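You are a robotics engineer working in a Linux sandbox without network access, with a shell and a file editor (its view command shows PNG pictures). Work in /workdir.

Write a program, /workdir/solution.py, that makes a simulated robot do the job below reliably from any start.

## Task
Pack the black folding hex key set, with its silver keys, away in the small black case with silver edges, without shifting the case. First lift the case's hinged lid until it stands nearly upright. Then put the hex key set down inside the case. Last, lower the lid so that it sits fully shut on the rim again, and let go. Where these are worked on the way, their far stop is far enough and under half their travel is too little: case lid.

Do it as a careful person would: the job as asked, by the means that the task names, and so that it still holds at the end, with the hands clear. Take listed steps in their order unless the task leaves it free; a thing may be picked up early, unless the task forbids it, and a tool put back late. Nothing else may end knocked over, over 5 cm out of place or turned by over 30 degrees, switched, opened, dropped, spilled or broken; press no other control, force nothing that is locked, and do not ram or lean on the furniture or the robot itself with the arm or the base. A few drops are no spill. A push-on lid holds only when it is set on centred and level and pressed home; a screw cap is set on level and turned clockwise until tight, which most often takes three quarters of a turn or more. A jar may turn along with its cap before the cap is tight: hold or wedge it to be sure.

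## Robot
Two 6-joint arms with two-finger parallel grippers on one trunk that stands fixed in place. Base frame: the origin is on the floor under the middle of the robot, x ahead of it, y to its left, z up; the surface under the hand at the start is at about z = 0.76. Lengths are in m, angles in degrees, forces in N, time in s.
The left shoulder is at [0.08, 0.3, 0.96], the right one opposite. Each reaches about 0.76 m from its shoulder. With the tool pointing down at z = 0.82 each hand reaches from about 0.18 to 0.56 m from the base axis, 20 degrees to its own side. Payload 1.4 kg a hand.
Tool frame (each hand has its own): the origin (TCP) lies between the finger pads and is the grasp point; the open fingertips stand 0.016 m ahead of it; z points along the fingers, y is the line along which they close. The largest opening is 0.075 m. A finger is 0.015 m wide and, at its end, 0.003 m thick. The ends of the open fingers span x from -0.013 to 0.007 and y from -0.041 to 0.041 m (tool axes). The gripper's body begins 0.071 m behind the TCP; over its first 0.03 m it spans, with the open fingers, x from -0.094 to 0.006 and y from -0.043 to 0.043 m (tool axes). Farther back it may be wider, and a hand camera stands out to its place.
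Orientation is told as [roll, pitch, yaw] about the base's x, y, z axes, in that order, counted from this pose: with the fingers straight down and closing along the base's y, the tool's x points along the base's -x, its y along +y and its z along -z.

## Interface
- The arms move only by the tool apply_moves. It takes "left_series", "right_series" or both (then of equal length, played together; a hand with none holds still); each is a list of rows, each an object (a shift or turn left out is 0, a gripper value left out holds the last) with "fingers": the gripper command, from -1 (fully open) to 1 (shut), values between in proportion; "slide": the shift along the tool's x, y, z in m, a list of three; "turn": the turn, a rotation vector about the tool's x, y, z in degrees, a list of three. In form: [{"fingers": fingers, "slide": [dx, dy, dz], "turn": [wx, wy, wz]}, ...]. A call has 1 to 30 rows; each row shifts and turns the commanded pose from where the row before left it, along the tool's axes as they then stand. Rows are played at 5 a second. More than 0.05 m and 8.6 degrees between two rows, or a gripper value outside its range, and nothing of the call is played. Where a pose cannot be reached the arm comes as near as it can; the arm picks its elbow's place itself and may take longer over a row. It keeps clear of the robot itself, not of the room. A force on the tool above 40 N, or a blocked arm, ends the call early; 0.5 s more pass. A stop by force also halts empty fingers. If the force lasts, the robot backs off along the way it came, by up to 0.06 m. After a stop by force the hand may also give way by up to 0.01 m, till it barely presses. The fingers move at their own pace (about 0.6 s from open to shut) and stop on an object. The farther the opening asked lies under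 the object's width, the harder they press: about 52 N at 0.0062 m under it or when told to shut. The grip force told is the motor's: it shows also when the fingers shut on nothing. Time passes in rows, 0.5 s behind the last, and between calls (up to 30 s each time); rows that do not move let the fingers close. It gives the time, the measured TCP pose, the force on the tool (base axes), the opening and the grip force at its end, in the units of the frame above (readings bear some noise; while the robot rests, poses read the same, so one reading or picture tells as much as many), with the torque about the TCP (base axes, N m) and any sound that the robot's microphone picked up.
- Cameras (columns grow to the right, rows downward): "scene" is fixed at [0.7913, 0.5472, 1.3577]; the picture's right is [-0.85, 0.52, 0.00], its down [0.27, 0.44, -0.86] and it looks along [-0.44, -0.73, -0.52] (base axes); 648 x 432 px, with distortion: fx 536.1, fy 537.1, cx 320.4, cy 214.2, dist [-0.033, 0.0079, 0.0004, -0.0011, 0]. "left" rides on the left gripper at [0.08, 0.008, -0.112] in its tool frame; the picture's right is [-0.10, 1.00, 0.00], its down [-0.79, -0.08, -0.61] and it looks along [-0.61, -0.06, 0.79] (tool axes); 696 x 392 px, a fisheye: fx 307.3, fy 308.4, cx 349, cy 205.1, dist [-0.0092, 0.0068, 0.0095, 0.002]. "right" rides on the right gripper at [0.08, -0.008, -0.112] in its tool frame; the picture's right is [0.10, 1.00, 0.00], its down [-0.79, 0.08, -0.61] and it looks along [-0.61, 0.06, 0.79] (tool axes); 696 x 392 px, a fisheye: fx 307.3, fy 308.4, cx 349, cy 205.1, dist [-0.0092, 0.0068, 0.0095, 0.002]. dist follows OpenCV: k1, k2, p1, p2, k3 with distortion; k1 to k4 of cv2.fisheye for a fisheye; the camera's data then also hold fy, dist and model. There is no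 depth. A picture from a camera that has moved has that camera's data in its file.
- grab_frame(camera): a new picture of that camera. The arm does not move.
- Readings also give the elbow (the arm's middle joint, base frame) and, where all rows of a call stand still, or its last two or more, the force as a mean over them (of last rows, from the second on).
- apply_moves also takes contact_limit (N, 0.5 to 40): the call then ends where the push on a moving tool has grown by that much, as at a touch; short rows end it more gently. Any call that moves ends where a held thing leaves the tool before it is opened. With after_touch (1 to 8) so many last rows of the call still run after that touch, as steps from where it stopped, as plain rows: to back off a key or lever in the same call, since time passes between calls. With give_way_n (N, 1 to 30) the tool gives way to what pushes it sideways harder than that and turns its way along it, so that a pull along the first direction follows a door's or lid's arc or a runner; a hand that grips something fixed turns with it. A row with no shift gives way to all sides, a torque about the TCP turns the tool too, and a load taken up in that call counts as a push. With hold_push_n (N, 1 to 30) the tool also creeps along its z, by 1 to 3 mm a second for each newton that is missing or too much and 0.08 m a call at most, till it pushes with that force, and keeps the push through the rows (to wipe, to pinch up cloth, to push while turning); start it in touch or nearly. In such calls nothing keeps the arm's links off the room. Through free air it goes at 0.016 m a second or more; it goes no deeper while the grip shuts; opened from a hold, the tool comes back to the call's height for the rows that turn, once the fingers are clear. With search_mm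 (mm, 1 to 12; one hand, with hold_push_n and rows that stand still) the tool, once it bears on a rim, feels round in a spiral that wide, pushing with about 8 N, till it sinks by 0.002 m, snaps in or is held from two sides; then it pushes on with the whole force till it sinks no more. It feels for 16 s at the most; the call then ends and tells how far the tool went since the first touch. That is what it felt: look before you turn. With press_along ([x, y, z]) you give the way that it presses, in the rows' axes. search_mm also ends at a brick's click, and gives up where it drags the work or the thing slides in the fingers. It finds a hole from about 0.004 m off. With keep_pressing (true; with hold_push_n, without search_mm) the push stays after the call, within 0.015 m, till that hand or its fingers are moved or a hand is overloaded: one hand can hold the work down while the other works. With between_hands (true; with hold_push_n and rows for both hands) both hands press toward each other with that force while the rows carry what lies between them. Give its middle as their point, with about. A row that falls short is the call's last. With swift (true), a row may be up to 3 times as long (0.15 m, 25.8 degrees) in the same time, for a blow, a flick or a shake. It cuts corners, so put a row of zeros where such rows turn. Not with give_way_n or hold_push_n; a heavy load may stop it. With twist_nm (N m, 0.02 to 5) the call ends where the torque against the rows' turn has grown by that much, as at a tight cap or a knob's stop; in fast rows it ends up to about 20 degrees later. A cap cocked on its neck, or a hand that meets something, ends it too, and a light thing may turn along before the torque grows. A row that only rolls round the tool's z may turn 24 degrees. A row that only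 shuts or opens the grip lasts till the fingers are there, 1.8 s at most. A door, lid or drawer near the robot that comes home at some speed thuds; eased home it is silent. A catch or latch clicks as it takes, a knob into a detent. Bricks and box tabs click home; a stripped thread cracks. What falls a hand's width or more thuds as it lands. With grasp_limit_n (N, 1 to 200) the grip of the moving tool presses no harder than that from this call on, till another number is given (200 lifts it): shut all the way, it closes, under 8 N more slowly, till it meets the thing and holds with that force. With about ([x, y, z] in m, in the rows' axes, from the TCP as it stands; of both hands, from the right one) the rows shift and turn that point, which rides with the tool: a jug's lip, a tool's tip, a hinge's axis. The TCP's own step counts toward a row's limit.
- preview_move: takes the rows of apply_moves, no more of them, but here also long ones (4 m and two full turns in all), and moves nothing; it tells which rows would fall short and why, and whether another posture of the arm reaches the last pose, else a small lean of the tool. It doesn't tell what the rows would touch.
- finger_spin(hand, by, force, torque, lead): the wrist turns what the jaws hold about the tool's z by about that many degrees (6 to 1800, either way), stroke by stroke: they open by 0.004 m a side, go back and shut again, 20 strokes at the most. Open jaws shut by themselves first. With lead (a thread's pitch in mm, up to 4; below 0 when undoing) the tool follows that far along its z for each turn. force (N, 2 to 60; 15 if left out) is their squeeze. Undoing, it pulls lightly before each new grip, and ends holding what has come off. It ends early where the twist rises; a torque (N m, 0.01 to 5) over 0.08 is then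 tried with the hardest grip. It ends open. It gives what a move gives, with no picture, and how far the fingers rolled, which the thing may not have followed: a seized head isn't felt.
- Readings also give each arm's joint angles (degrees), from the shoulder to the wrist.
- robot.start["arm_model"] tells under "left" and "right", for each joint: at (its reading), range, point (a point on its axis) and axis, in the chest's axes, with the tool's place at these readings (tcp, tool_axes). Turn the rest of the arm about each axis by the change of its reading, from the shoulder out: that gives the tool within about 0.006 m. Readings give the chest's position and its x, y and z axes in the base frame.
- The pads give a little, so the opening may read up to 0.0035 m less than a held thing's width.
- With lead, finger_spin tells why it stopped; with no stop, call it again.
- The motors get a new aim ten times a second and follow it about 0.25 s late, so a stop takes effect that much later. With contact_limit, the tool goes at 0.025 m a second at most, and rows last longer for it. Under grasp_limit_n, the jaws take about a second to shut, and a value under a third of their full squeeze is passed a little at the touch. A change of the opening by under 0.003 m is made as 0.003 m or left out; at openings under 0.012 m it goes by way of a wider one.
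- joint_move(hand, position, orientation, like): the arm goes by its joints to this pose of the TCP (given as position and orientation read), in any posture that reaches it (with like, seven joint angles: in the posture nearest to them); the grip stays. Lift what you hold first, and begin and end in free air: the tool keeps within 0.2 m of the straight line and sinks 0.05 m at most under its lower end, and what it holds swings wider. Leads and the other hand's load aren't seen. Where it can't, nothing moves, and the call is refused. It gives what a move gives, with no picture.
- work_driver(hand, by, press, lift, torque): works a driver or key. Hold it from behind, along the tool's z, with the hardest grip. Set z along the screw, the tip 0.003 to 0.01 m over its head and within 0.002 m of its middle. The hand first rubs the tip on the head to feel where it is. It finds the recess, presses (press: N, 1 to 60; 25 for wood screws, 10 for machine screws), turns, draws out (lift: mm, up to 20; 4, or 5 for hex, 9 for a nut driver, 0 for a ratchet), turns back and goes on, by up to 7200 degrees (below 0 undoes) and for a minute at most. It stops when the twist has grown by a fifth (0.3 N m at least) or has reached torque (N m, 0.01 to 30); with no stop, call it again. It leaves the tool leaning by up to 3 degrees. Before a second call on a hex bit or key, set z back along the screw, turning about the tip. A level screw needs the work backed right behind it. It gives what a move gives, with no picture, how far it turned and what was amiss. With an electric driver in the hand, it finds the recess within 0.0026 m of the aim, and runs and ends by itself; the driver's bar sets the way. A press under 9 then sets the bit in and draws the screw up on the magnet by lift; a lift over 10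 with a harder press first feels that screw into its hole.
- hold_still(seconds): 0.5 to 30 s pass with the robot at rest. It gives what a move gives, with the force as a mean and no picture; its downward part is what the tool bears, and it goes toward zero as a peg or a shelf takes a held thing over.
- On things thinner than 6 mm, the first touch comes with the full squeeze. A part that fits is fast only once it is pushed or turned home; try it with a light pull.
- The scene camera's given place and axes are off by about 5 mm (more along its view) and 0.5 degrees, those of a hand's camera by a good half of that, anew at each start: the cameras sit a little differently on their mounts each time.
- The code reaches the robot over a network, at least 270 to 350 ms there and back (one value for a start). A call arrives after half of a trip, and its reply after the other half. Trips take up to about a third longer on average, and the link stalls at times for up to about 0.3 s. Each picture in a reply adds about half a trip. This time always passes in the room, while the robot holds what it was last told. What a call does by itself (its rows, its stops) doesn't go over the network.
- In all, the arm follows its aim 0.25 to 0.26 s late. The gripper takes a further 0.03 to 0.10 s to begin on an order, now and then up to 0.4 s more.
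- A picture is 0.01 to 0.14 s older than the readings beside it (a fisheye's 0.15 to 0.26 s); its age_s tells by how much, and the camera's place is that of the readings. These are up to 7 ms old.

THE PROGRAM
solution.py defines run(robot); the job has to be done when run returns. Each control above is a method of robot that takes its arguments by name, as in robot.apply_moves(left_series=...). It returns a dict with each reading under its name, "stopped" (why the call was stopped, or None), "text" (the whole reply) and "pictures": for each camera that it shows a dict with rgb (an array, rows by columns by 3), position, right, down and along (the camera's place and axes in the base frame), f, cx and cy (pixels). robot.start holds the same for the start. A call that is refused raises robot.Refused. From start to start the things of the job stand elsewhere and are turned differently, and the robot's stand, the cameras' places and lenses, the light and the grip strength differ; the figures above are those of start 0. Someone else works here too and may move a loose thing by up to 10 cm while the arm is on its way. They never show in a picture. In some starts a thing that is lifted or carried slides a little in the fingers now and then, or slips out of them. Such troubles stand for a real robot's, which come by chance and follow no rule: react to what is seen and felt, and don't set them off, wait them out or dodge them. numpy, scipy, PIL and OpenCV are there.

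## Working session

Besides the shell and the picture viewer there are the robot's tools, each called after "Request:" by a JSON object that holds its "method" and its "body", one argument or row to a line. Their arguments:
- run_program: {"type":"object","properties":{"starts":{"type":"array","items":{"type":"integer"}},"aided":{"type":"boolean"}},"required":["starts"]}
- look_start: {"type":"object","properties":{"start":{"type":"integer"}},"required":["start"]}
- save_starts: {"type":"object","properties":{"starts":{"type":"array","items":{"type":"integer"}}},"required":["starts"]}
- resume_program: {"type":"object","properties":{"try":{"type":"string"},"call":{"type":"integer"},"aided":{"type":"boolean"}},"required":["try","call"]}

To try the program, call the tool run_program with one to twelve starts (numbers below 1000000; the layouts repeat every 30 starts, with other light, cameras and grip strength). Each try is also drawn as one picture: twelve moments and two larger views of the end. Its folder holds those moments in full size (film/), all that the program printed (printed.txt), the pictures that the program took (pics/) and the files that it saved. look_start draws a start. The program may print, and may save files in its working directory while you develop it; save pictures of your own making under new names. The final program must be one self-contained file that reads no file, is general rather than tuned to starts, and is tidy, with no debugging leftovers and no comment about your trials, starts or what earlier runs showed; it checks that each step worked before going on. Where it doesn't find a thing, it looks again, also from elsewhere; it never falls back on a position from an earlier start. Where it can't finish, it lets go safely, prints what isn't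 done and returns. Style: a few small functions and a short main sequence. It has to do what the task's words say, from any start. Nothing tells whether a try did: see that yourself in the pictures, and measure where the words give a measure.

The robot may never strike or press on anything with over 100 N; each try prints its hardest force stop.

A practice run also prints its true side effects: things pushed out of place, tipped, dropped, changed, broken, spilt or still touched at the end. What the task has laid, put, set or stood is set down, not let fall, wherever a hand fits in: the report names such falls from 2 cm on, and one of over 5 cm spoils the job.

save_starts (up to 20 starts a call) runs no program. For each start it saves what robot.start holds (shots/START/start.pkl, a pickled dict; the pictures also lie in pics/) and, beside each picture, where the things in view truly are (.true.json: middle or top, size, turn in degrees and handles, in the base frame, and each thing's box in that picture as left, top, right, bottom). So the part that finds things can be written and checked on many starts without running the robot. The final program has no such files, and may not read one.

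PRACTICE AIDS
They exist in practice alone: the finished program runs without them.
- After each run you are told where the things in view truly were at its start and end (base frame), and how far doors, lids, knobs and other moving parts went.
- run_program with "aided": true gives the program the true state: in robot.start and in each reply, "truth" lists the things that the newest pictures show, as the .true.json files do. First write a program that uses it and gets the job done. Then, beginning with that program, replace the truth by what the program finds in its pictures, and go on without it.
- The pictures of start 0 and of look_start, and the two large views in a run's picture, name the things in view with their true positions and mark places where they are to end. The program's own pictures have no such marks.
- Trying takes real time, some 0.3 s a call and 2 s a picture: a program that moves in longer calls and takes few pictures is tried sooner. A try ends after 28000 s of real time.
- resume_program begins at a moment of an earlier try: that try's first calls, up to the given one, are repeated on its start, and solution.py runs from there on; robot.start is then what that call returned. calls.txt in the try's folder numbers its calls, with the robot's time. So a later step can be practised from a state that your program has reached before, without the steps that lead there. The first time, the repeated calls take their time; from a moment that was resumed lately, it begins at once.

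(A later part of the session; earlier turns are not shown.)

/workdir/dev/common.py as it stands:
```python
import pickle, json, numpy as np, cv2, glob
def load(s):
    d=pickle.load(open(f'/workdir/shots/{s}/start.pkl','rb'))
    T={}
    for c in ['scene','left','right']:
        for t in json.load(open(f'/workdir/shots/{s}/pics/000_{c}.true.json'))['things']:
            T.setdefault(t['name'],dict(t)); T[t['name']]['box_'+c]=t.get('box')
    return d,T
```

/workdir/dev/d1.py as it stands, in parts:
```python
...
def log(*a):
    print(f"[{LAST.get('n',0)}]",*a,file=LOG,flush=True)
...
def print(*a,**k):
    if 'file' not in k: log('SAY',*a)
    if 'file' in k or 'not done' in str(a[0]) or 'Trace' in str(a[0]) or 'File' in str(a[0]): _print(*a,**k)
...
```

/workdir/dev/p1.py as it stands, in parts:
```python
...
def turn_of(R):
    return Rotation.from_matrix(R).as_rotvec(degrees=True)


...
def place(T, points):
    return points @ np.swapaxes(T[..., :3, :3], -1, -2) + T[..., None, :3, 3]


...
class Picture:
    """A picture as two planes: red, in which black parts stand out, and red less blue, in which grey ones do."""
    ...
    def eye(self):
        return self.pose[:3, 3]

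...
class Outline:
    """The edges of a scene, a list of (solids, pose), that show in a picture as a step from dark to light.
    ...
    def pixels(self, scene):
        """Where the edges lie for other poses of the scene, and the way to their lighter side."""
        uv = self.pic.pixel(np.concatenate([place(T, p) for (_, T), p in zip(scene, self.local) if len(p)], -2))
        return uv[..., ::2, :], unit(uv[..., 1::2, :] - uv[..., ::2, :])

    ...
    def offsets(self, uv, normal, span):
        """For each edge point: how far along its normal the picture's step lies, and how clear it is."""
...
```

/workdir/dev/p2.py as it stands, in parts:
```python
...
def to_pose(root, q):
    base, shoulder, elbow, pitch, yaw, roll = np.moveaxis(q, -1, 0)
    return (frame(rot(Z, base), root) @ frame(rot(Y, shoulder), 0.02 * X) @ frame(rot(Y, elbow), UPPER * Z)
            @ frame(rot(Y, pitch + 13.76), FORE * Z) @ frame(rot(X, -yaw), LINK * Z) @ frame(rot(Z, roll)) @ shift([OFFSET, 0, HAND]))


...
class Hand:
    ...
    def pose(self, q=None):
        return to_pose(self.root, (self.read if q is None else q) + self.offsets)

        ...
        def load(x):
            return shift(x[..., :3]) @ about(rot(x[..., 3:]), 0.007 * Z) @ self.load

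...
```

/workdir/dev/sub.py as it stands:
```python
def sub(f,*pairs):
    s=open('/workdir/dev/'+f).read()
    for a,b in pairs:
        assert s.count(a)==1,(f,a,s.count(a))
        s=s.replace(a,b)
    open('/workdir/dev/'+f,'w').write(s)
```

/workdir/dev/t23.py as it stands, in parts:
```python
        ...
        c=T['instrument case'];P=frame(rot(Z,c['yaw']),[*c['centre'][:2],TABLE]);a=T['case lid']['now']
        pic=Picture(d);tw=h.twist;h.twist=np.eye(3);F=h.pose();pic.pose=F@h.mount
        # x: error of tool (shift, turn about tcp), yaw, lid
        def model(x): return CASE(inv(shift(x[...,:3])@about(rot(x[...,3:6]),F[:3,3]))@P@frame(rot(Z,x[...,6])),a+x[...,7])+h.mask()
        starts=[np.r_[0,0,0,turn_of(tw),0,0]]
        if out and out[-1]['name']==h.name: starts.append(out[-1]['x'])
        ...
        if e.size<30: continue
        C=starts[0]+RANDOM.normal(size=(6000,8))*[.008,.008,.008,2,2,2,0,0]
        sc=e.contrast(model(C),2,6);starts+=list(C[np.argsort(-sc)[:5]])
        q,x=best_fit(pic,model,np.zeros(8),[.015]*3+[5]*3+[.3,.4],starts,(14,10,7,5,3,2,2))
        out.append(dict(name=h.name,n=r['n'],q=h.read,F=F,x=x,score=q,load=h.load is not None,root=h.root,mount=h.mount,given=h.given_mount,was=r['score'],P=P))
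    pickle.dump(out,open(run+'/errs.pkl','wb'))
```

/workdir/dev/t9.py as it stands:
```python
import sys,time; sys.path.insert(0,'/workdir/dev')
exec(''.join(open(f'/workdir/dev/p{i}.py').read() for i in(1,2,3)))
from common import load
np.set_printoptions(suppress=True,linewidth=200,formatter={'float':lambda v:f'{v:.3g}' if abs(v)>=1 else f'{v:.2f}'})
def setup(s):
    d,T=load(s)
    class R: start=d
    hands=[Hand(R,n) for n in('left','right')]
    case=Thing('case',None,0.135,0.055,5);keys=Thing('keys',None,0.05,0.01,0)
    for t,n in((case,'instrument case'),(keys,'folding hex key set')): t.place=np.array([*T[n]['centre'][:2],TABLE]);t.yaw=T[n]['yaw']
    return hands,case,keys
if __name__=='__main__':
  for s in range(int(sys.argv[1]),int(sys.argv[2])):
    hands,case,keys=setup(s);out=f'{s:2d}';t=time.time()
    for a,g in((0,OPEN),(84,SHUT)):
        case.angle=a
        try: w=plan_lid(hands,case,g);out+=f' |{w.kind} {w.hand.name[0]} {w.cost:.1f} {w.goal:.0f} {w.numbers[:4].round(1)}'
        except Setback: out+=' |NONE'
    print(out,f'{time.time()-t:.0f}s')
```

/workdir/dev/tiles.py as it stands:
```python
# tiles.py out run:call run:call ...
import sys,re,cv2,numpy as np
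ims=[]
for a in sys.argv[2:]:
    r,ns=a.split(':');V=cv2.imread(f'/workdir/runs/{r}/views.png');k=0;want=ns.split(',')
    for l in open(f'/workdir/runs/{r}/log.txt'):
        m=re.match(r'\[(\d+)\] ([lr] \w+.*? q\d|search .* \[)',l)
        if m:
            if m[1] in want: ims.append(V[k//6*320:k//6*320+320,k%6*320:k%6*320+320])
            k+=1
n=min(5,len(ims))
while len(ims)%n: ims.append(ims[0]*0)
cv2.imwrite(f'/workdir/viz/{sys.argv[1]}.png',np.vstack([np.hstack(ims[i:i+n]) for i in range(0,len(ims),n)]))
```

```bash
cd /workdir; awk -F'[][]' '$2>=100 && $2<=143' runs/019_start25/log.txt | grep -v "search\|l grip 0.034" | cut -c1-185; sed -n '108,116p' runs/019_start25/calls.txt | cut -c1-200;  python3 dev/tiles.py a 019_start25:107,108,114,118,125,130,137,141,147,153
```

```text
[100]   move [1.3 0.1 0.3] 50.0 [0.3 0.6 1.6] lid 88 case [-4.2 9.9 0.0] y5 hex [-53.3 141.1 10.0] y119 t0
[101] l grip 0 {'force': 40} -> 0.032 lid 88 case [-4.2 9.9 0.0] y5 hex [-53.3 141.1 11.0] y119 t1
[102]   move [-3.3 2.1 -3.4] 30.8 [-4.9 7.1 -4.1] lid 88 case [-4.2 9.9 0.0] y5 hex [-49.0 144.8 54.0] y119 t7
[102] r grip 0.034 {} -> 0.0336 lid 88 case [-4.2 9.9 0.0] y5 hex [-49.0 144.8 54.0] y119 t7
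[103] l load q0.49 [1.5 -0.1 0.3 0.0 -3.1 -0.1]  lid 88 case [-4.2 9.9 0.0] y5 hex [-49.1 143.8 55.0] y119 t7
[103] placing [8.8 52.0 3.8 18.9 -11.5] low 56 mid [18.9 -11.5 98.7]
[106] l travel [-4.0 52.0 33.0 41.0 -25.0 13.0] [0.2 0.1 0.8 0.1 0.5 0.2]
[107] l case 12 q0.69 [2.7 -5.8 4.5 -0.0 0.7 -0.6 -0.5 0.1] a88.2 lid 88 case [-4.2 9.9 0.0] y5 hex [178.4 -14.5 143.0] y60 t22
[108] l load q0.56 [0.5 0.2 1.6 -0.5 3.5 -0.2]  lid 88 case [-4.2 9.9 0.0] y5 hex [178.4 -15.5 145.0] y60 t22
[108] placing [11.1 50.2 5.9 17.5 -10.6] low 58 mid [17.5 -10.6 100.0]
[111] l travel [-12.0 70.0 13.0 33.0 -61.0 37.0] [-0.0 -1.9 1.0 -1.4 -0.0 -0.2]
[113] STOP stopped in row 2 (left hand): the force on the tool passed its limit at 40 N (the readings are from after the stop); the commanded pose is now the measured one
[113] SAY putting the hex key set in: stopped in row 2 (left hand): the force on the tool passed its limit at 40 N (the readings are from after the stop); the commanded pose is now the 
[113] r grip 0.034 {} -> 0.0336 lid 88 case [-4.2 11.9 1.0] y5 hex [14.5 7.0 147.0] y13 t50
[114] l load q0.60 [0.0 0.1 -0.0 -0.2 0.1 -0.0]  lid 88 case [-4.2 10.9 0.0] y5 hex [14.4 5.0 148.0] y12 t50
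[114] placing [-4.0 35.2 -17.0 14.9 -20.0] low 91 mid [14.9 -20.0 129.1]
[117] l travel [-23.0 40.0 36.0 66.0 -31.0 45.0] [-0.2 0.0 -1.0 0.6 0.2 -0.2]
[118] l case 12 q0.67 [-7.3 0.7 -16.9 0.4 -1.4 -0.5 0.5 -2.9] a85.2 lid 88 case [-4.2 9.9 0.0] y5 hex [43.1 143.3 218.0] y11 t16
[119] l load q0.58 [-0.0 -0.0 -0.0 -0.2 -0.1 0.1]  lid 88 case [-4.2 9.9 0.0] y5 hex [43.1 143.3 216.0] y11 t16
[119] placing [9.2 49.9 5.9 20.1 -13.8] low 57 mid [20.1 -13.8 99.4]
[122] l travel [-12.0 71.0 13.0 37.0 -62.0 40.0] [0.1 0.4 1.5 -1.7 0.7 0.0]
[124]   move [-1.3 0.8 -14.9] 30.8 [-14.9 2.7 0.2] lid 87 case [-2.3 16.0 0.0] y11 hex [20.2 -0.5 124.0] y6 t49
[125] l case 3 q0.41 [3.1 1.9 4.5 -0.2 1.3 -0.1 -0.5 0.7] a86.0 lid 87 case [-2.3 16.0 0.0] y11 hex [20.2 -0.5 123.0] y6 t48
[125] SAY putting the hex key set in: the case was not clearly seen from close by
[125] r grip 0.034 {} -> 0.0336 lid 87 case [-2.3 16.0 0.0] y11 hex [20.2 -0.5 123.0] y6 t48
[126] l load q0.48 [-1.0 0.1 -0.2 -0.1 1.5 -0.2]  lid 87 case [-2.3 16.0 0.0] y11 hex [20.2 -0.5 123.0] y6 t49
[126] placing [13.7 48.7 7.0 18.2 -17.1] low 68 mid [18.2 -17.1 110.1]
[129] l travel [-4.0 54.0 35.0 40.0 -25.0 12.0] [0.2 -0.1 -0.2 0.2 0.0 0.2]
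[130] l case 12 q0.69 [-15.3 -0.8 -9.7 2.6 -2.3 -1.1 0.8 -0.9] a84.4 lid 87 case [-2.3 16.0 0.0] y11 hex [168.1 -48.9 153.0] y55 t24
[131] l load q0.56 [1.0 -0.1 0.3 -0.0 -1.6 0.2]  lid 87 case [-2.3 16.0 0.0] y11 hex [171.3 -36.3 131.0] y56 t22
[131] placing [0.5 47.5 -0.0 15.9 -13.5] low 56 mid [15.9 -13.5 96.7]
[134] l travel [-13.0 63.0 29.0 33.0 -58.0 45.0] [-0.1 -0.5 0.1 0.0 0.7 0.0]
[136]   move [-1.6 1.1 -6.4] 30.4 [8.0 -1.7 -2.3] lid 88 case [-0.4 21.0 0.0] y15 hex [14.8 5.6 118.0] y-2 t44
[137] l case 3 q0.15 [5.7 2.0 0.3 -0.3 1.5 -1.0 -0.9 0.0] a84.4 lid 88 case [-0.4 21.0 0.0] y15 hex [14.8 5.6 122.0] y-2 t44
[137] SAY putting the hex key set in: the case was not clearly seen from close by
[137] r grip 0.034 {} -> 0.0336 lid 88 case [-0.4 21.0 0.0] y15 hex [14.8 5.6 122.0] y-2 t44
[138] l load q0.47 [-6.7 -0.2 -1.3 -0.4 12.6 -0.6]  lid 88 case [-0.4 21.0 0.0] y15 hex [14.8 5.6 122.0] y-2 t44
[138] placing [5.5 35.4 4.3 -2.6 -15.1] low 69 mid [-2.6 -15.1 104.3]
[139] l travel [-6.0 53.0 35.0 43.0 -23.0 18.0] [0.6 0.4 0.4 0.2 0.1 0.2]
[140] l case 12 q0.27 [0.4 35.7 25.2 -0.5 0.3 0.1 -0.1 6.3] a90.6 lid 88 case [51.6 21.9 0.0] y29 hex [105.5 -55.0 120.0] y32 t18
[141] r travel [0.0 -50.0 116.0 40.0 0.0 0.0] [0.2 0.3 -1.0 2.1 0.4 0.1]
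[142] SAY putting the hex key set in: the case was not where it had been
[142] r grip 0.034 {} -> 0.0336 lid 88 case [51.6 21.9 0.0] y29 hex [350.9 187.2 286.0] y60 t35
[143] l load q0.57 [6.6 0.2 2.3 0.6 -12.4 0.6]  lid 88 case [51.6 21.9 0.0] y29 hex [351.4 188.0 280.0] y60 t34
[143] placing [1.9 39.4 8.2 14.3 0.4] low 41 mid [14.3 0.4 79.4]
108 216.1 s grab_frame
109 218.0 s joint_move
110 219.3 s joint_move
111 220.4 s joint_move
112 222.1 s apply_moves
113 223.7 s apply_moves
114 224.0 s grab_frame
115 226.0 s joint_move
116 227.4 s joint_move
```

View /workdir/viz/a.png

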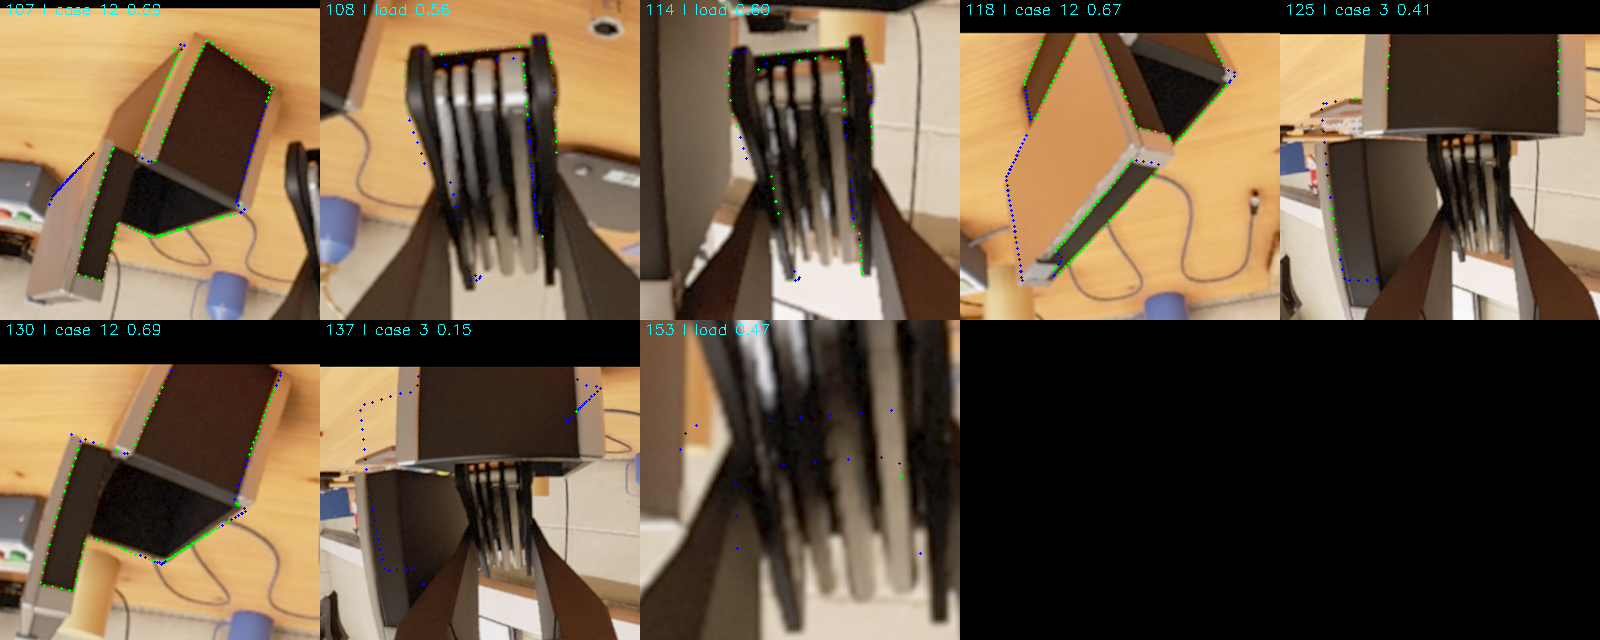

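```bash
cd /workdir/dev; export OMP_NUM_THREADS=1 OPENBLAS_NUM_THREADS=1
python3 - <<'E'
from sub import sub
sub('t23.py',("pic=Picture(d);tw=h.twist;h.twist=np.eye(3);F=h.pose();pic.pose=F@h.mount","pic=Picture(d);G=to_pose(h.root,h.read+getattr(h,'offsets',0));h.offsets=np.zeros(6);F=h.pose();pic.pose=F@h.mount;tw=getattr(h,'twist',G[:3,:3]@F[:3,:3].T)"),
("starts=[np.r_[0,0,0,turn_of(tw),0,0]]","starts=[np.r_[0,0,0,turn_of(tw),0,0],np.r_[(G-F)[:3,3]+P[:3,3]-r['after'][0],turn_of(tw),0,0]]"),
("[.008,.008,.008,2,2,2,0,0]","[.008,.008,.012,2,2,2,0,0]"))
E
(python3 t23.py ../runs/019_start{25,20} & python3 t23.py ../runs/019_start{8,23}; wait)
python3 - <<'E'
from t9 import *
import pickle
np.set_printoptions(formatter={'float':lambda v:f'{v:5.1f}'})
for r in(25,8):
  for e in sorted(pickle.load(open(f'../runs/019_start{r}/errs.pkl','rb')),key=lambda e:e['name']):
    if e['score']>0.5 and (r==25 or e['n']<120): print(r,e['name'][0],'L' if e['load'] else ' ',f"{e['n']:3d} {e['was'] or 0:.2f}>{e['score']:.2f}",e['q'].round().astype(int),e['x'][:3]*1e3,e['x'][3:6],'tool',e['x'][3:6]@e['F'][:3,:3])
E
```

```text
25 l    46 0.68>0.69 [-16  23  88  14 -27  86] [  3.1  16.1  -9.5] [ -0.3   3.9  -2.4] tool [  3.8  -2.3  -0.9]
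25 l    52 0.84>0.84 [ -2  74  31 -16 -69 -40] [  4.9   5.5 -12.5] [  0.1   3.5  -2.2] tool [  0.5   2.7  -3.1]
25 l    54 0.72>0.72 [ -3  76  36 -34 -69 -54] [  8.5   4.3 -12.2] [  0.5   3.4  -1.2] tool [ -0.5   1.9  -3.1]
25 l    69 0.71>0.69 [ -7  33  66  26 -32 -65] [  4.8   1.6  -8.0] [  1.2   5.2  -1.1] tool [ -4.6   2.4  -1.8]
25 l    72 0.65>0.66 [-13  38  48  44 -31  54] [  0.7  10.6  -8.7] [ -0.6   3.3  -1.8] tool [  3.7  -0.0  -0.9]
25 l    78 0.92>0.72 [ -6  56  39  30 -73  53] [  4.8   5.1  -8.0] [  1.0   3.8   0.2] tool [  0.8   1.3  -3.6]
25 l    80 0.88>0.88 [ -7  55  45  24 -74  57] [  5.4   6.1  -9.0] [  0.4   3.9   0.5] tool [  0.4   0.7  -3.8]
25 l    87 0.80>0.78 [-13  41  43  50 -31  70] [ -1.2   4.3 -11.6] [  0.2   4.0  -0.6] tool [  3.5   0.3  -1.9]
25 l L 107 0.69>0.70 [ -4  52  34  41 -24  13] [ -7.2   8.1 -17.5] [ -0.6   4.9  -0.7] tool [  2.2   4.0  -2.0]
25 l L 118 0.67>0.69 [-24  40  35  67 -31  45] [  2.3   7.5  -0.3] [  0.5   1.8  -1.0] tool [  1.9   0.9  -0.3]
25 l L 125 0.41>0.90 [-12  72  13  37 -62  40] [-11.4   6.2 -16.5] [  1.6   4.2  -0.2] tool [  1.5   2.2  -3.6]
25 l L 130 0.69>0.83 [ -4  54  35  40 -25  12] [ 11.3   1.6  20.0] [ -0.6  -1.5  -0.3] tool [  0.3  -1.5   0.6]
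25 l L 137 0.15>0.90 [-13  64  29  34 -58  45] [ -1.0   3.3 -11.9] [  1.5   3.6  -0.4] tool [  1.7   2.0  -2.9]
25 l L 140 0.27>0.85 [ -5  54  36  43 -23  18] [ -3.2   7.0 -11.9] [ -1.1   4.1  -1.4] tool [  3.1   3.1  -1.2]
25 l L 145 0.51>0.89 [  0  46  42  42 -18  17] [ -8.7   6.9 -23.2] [ -1.4   6.0  -1.4] tool [  3.6   5.0  -1.6]
25 l L 152 0.40>0.90 [-12  52  37  35 -38  30] [ -2.1   5.0 -10.7] [ -0.2   3.2  -1.5] tool [  2.8   1.6  -1.5]
25 l L 156 0.55>0.78 [-11  50  50  19 -46  36] [  2.2   7.3 -14.6] [  0.1   4.6  -0.8] tool [  2.7   2.0  -3.3]
25 r    17 0.74>0.93 [ 34  48  36  35 -10  19] [  2.3 -13.6 -22.6] [ -5.2   2.4   1.6] tool [  2.2   3.7  -4.1]
25 r    21 0.80>0.80 [ 30  58  36  13 -23  21] [  0.5  -9.2 -18.5] [ -5.9   0.6  -0.4] tool [  3.2   0.6  -5.0]
25 r    23 0.77>0.77 [ 30  60  36  11 -24  20] [ -2.5  -9.3 -18.5] [ -5.9   0.5  -1.3] tool [  3.9   0.3  -4.6]
25 r    43 0.84>0.86 [14 45 45 35 31 16] [  4.2  -5.8 -15.4] [ -3.4   4.7   0.4] tool [  2.9   4.9   1.3]
25 r   171 0.67>0.65 [ 29  26  70  20   1 102] [  4.8  -6.4 -28.6] [ -5.2   3.2   1.0] tool [  5.0  -2.2  -2.9]
25 r   175 0.76>0.76 [ 31  29  87 -10   0  85] [ 13.1  -7.7 -26.0] [ -5.9   4.8   1.0] tool [  7.1   0.2  -2.8]
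25 r   177 0.75>0.73 [31 32 83 -7  0 86] [ 15.1  -7.2 -27.9] [ -6.1   4.8   0.9] tool [  7.3  -0.2  -2.8]
25 r   202 0.93>0.94 [31 41 57 26  1 81] [  4.4 -10.1 -25.2] [ -5.2   4.2   1.7] tool [  6.3   0.5  -2.7]
8 l     7 0.88>0.87 [-25  53  37  34  10  -1] [  4.8  -7.5   2.0] [  2.0  -0.2   1.0] tool [ -2.1   0.5   0.6]
8 l    13 0.61>0.70 [-27  72  32 -18  24  -6] [ -7.1  -4.4   2.3] [  1.5  -2.9   0.9] tool [ -1.1  -2.9   1.5]
8 l    15 0.63>0.64 [-27  76  28 -17  24  -5] [ -4.8  -4.0   3.1] [  1.7  -2.9   2.2] tool [ -2.4  -2.9   1.4]
8 l    37 0.71>0.71 [ -9  44  52  22 -24   1] [  2.2  -2.9   1.0] [  2.1  -0.7   1.5] tool [ -2.6  -0.1   0.7]
8 l    40 0.80>0.79 [-10  44  50  33 -28  86] [ -0.0  -2.1   0.0] [  1.8  -1.0   1.0] tool [ -0.6   2.1   0.7]
8 l    48 0.82>0.80 [  1  90  19 -41 -49 -88] [  1.2  -3.7  -0.7] [ -0.2  -0.7   2.2] tool [  0.3  -2.2   0.6]
8 l    50 0.84>0.82 [  1  86  25 -39 -50 -83] [  2.6  -4.5   0.3] [  0.3  -0.4   2.1] tool [ -0.3  -2.1   0.6]
8 l    67 0.87>0.84 [ -6  35  67  19 -22 -81] [  3.5  -5.1   0.7] [  2.5   0.5   1.1] tool [ -1.4  -2.3   0.6]
8 r L 113 0.84>0.87 [21 52 33 42 -8 21] [ -2.6   6.1  13.8] [ -1.6  -3.0   1.3] tool [  0.1  -2.8  -2.3]
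```

```bash
cd /workdir/dev; export OMP_NUM_THREADS=1 OPENBLAS_NUM_THREADS=1
python3 - <<'E'
from sub import sub
sub('t23.py',("        out.append(dict(name=h.name,","""        e=Outline(pic,model(x))
        if e.size<20: continue
        uv,nn=e.pixels(model(x));off,clear=e.offsets(uv,nn,2);u=np.array([1e-3]*3+[1]*5)
        J=((e.pixels(model(x+0.01*np.diag(u)))[0]-uv)*nn).sum(-1).T*100;w=clear/(1+(off/0.6)**2)**2
        out.append(dict(info=J.T*w@J,grad=J.T*w@off,count=e.size,angle=a,doubt=r['doubt'],name=h.name,"""))
E
(python3 t23.py ../runs/018_start{20,6} ../runs/017_start{0,9} ../runs/019_start{25,20} & python3 t23.py ../runs/018_start{9,28} ../runs/017_start{25,29} ../runs/019_start{8,23}; wait)
cat > t30.py <<'E'
from t9 import *
import pickle,glob
np.set_printoptions(formatter={'float':lambda v:f'{v:.2f}'})
def jac(root,q):
    T=to_pose(root,q);D=to_pose(root,q+0.01*np.eye(6))
    return np.c_[(D[:,:3,3]-T[:3,3])*1000/0.01,turn_of(D[:,:3,:3]@T[:3,:3].T)/0.01].T
def grav(root,q,pt):
    D=to_pose(root,np.r_[[q],q+0.01*np.eye(6)]);z=place(D,np.array(pt))[:,0,2]
    return -(z[1:]-z[0])/np.radians(0.01)
sets=[]
for f in sorted(glob.glob('../runs/*/errs.pkl')):
    E=pickle.load(open(f,'rb'))
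    for n in('left','right'):
        S=[e for e in E if e['name']==n and e['score']>0.62]
        for e in S:
            e['y']=e['x']*([1e3]*3+[1]*5);e['J']=jac(e['root'],e['q']);e['g']=grav(e['root'],e['q'],[-0.03,0,-0.11])
            # the look as a measurement of the tool's error alone
            L=0.15*e['info']+np.diag([1e-4]*6+[1/.3**2,1/.4**2]);m=np.linalg.solve(L,0.15*(e['info']@e['y']+e['grad']))
            e['m'],e['C']=m[:6],inv(L)[:6,:6]
        if len(S)>=4: sets.append((f[8:19]+n[0],S))
K=len(sets)
def run(name,feat,sig,per,noise=[.7]*3+[.2]*3):
    nf,npr=len(sig),len(per);M=[];Y=[];W=[]
    for k,(_,S) in enumerate(sets):
      for e in S:
        m=np.zeros((6,nf+K*npr));m[:,:nf],m[:,nf+k*npr:nf+(k+1)*npr]=feat(e['J'],e['g'],e);w=np.linalg.cholesky(inv(e['C']+np.diag(noise)**2)).T
        M.append(w@m);Y.append(w@e['m']);W.append(w)
    M,Y=np.array(M),np.array(Y);pr=np.r_[sig,np.tile(per,K)];w=np.ones(len(M))
    for it in range(10):
        A=(M*np.sqrt(w)[:,None,None]).reshape(-1,M.shape[2]);x=np.linalg.solve(A.T@A+np.diag(1/pr**2),A.T@(Y*np.sqrt(w)[:,None]).ravel());R=Y-M@x;c=(R**2).sum(1);w=1/(1+c/8)
    print(f'{name:12s} cost {(8*np.log(1+c/8)).sum()+((x/pr)**2).sum():.0f} med {np.median(c):.1f} glob',x[:nf],'\n      per sd',x[nf:].reshape(K,npr).std(0))
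    return x[:nf],x[nf:].reshape(K,npr),c
I3=np.r_[np.eye(3),np.zeros((3,3))]
def tool(e): R=e['F'][:3,:3];return np.block([[R,0*R],[0*R,R]])
if __name__=='__main__':
  print(sum(len(S) for _,S in sets),K)
  run('wrist',lambda J,g,e:(J[:,3:],J[:,3:]),[1]*3,[2,2,5])
  run('wrist+xyz',lambda J,g,e:(J[:,3:],np.c_[J[:,3:],I3]),[1]*3,[2,2,5,5,5,5])
  run('off',lambda J,g,e:(J,J),[1]*6,[1]*3+[2,2,5])
  run('off+xyz',lambda J,g,e:(J,np.c_[J,I3]),[1]*6,[1]*3+[2,2,5,3,3,3])
  run('off+tool',lambda J,g,e:(np.c_[J,tool(e)],np.c_[J,tool(e)]),[1]*6+[3]*3+[1]*3,[1]*3+[2,2,5]+[1.5]*3+[.4]*3)
  run('sag',lambda J,g,e:(np.c_[J,J*g,J*g*e['load']],J),[1]*6+[20]*12,[1]*3+[2,2,5])
  run('play',lambda J,g,e:(np.c_[J,J*np.tanh(g/0.01)],J),[1]*6+[2]*6,[1]*3+[2,2,5])
  run('persag',lambda J,g,e:(np.c_[J,J*g],np.c_[J,(J*g)[:,1:5]]),[1]*6+[20]*6,[1]*3+[2,2,5]+[1,2,6,10])
  G,P,c=run('all',lambda J,g,e:(np.c_[J,tool(e),J*np.tanh(g/0.01)],np.c_[J,tool(e),(J*np.tanh(g/0.01))[:,4:]]),[1]*6+[3]*3+[1]*3+[2]*6,[1]*3+[2,2,5]+[1.5]*3+[.4]*3+[.5]*2)
  for (t,_),p in zip(sets,P): print(t,p[:6].round(1).tolist(),p[6:].round(1).tolist())
E
python3 t30.py
```

```text
200 20
wrist        cost 2652 med 30.1 glob [1.08 0.04 -0.04] 
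      per sd [1.50 1.11 3.37]
wrist+xyz    cost 1489 med 7.4 glob [1.27 -0.09 -0.03] 
      per sd [2.06 1.04 3.50 6.94 4.55 2.00]
off          cost 1782 med 10.5 glob [0.10 0.91 -1.09 1.45 -0.10 0.01] 
      per sd [0.52 1.13 1.62 2.01 1.26 3.41]
off+xyz      cost 1379 med 6.4 glob [0.10 1.01 -1.18 1.61 -0.17 0.01] 
      per sd [0.45 0.48 0.61 2.06 1.19 3.43 5.23 2.67 1.92]
off+tool     cost 1491 med 6.3 glob [0.11 0.97 -1.19 1.57 -0.08 0.00 -0.88 0.20 0.34 0.14 0.03 -0.01] 
      per sd [0.50 0.97 1.39 2.00 1.12 3.37 1.36 0.65 2.14 0.30 0.29 0.04]
sag          cost 1741 med 9.4 glob [0.09 0.33 -0.90 1.53 -0.07 0.01 -0.00 0.99 -0.45 -0.07 3.50 0.63 -0.00 0.59 -1.42 0.50 -4.73 3.69] 
      per sd [0.51 1.15 1.58 1.99 1.23 3.39]
play         cost 1755 med 9.5 glob [0.09 0.20 -0.25 1.44 -0.08 -0.00 -0.00 0.78 -0.98 0.15 0.17 -0.01] 
      per sd [0.51 1.13 1.58 1.98 1.22 3.40]
persag       cost 1578 med 7.3 glob [0.13 0.26 -0.66 1.34 -0.13 0.03 -0.00 1.25 -1.35 2.28 2.37 0.12] 
      per sd [0.55 1.23 1.32 1.89 1.32 3.34 0.49 1.69 5.25 6.54]
all          cost 1416 med 5.8 glob [0.10 0.20 -0.27 1.62 -0.04 -0.00 -0.82 0.26 0.65 0.13 0.04 -0.03 -0.00 0.82 -1.10 0.13 0.11 -0.02] 
      per sd [0.50 0.97 1.31 1.92 1.14 3.35 1.42 0.64 2.01 0.30 0.30 0.04 0.22 0.15]
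017_start0/l [-0.1, 0.1, -0.1, 0.8, 1.2, 3.0] [-0.2, 0.6, 1.4, -0.3, 0.2, -0.0, -0.3, 0.1]
017_start25l [0.2, 0.7, -0.7, 2.6, -0.0, 1.5] [-0.3, -0.9, 0.8, 0.1, 0.4, 0.1, -0.1, -0.1]
017_start25r [-0.3, 2.0, -2.4, 4.0, -1.1, -2.7] [-2.0, -0.1, 3.5, -0.1, 0.4, -0.0, 0.0, -0.2]
017_start29l [1.0, 0.8, -0.2, 1.8, -0.5, 1.0] [-0.2, 0.7, 0.2, 0.2, 0.1, -0.0, 0.0, -0.0]
017_start29r [0.3, 0.8, -1.1, 1.1, -0.8, -3.0] [0.7, -0.1, 3.7, 0.2, 0.0, -0.0, -0.1, -0.1]
017_start9/r [0.0, -0.8, 1.2, -2.1, -0.2, -0.8] [1.8, -0.9, -3.2, -0.2, -0.5, 0.0, 0.1, 0.1]
018_start20l [-0.3, -0.5, 0.3, -0.6, 1.3, -5.2] [0.5, 0.0, 1.4, 0.1, -0.3, -0.0, 0.1, -0.2]
018_start20r [-0.5, -1.2, 1.9, -1.5, 1.3, 6.6] [-0.5, 0.7, -1.5, -0.3, 0.2, 0.0, 0.6, 0.0]
018_start28l [0.9, 0.2, -0.9, 1.5, -2.0, -0.0] [2.1, -0.3, -0.6, 0.2, 0.2, 0.0, -0.0, 0.0]
018_start28r [-0.2, 0.3, -0.6, 0.8, -0.1, -4.3] [-0.1, -0.5, 1.4, 0.0, -0.5, 0.0, -0.3, 0.1]
018_start6/l [0.3, -0.3, 1.0, -1.3, -0.8, 0.8] [-0.1, -0.2, -1.3, -0.3, -0.3, 0.0, -0.2, 0.1]
018_start6/r [0.7, -0.5, 0.5, -1.1, -1.3, -2.5] [0.9, 0.7, -0.3, -0.0, -0.2, -0.1, -0.0, 0.2]
018_start9/r [-0.1, -1.3, 1.5, -2.1, 0.0, -0.7] [2.3, 0.1, -1.1, 0.2, -0.5, -0.0, 0.3, -0.2]
019_start20l [0.0, -0.2, 0.3, -1.0, 0.8, -5.2] [-1.2, -0.6, -1.2, -0.1, -0.1, -0.0, -0.1, 0.3]
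019_start20r [-0.4, -1.2, 2.3, -1.8, 1.0, 6.8] [0.7, -0.5, -3.1, 0.1, 0.3, 0.1, 0.1, -0.1]
019_start23l [-0.8, -0.0, -0.7, 0.4, 1.8, 1.8] [0.8, -0.7, -1.0, -0.5, -0.2, 0.1, -0.0, 0.1]
019_start23r [-0.1, -1.3, 1.5, -1.1, -1.3, 3.9] [-1.8, -0.0, -1.7, 0.0, 0.4, 0.0, 0.3, 0.0]
019_start25l [0.6, 1.5, -2.4, 3.4, -0.4, 0.9] [0.3, 1.2, 1.7, 0.4, 0.0, -0.1, -0.3, -0.3]
019_start25r [-0.3, 1.8, -1.6, 3.5, -1.3, -2.4] [-3.9, 1.3, 3.2, 0.8, 0.4, -0.1, -0.2, 0.2]
019_start8/l [-0.9, -0.3, -0.1, -1.0, 2.1, 0.6] [-0.2, -0.5, -2.0, -0.5, -0.1, 0.0, 0.0, -0.1]
```

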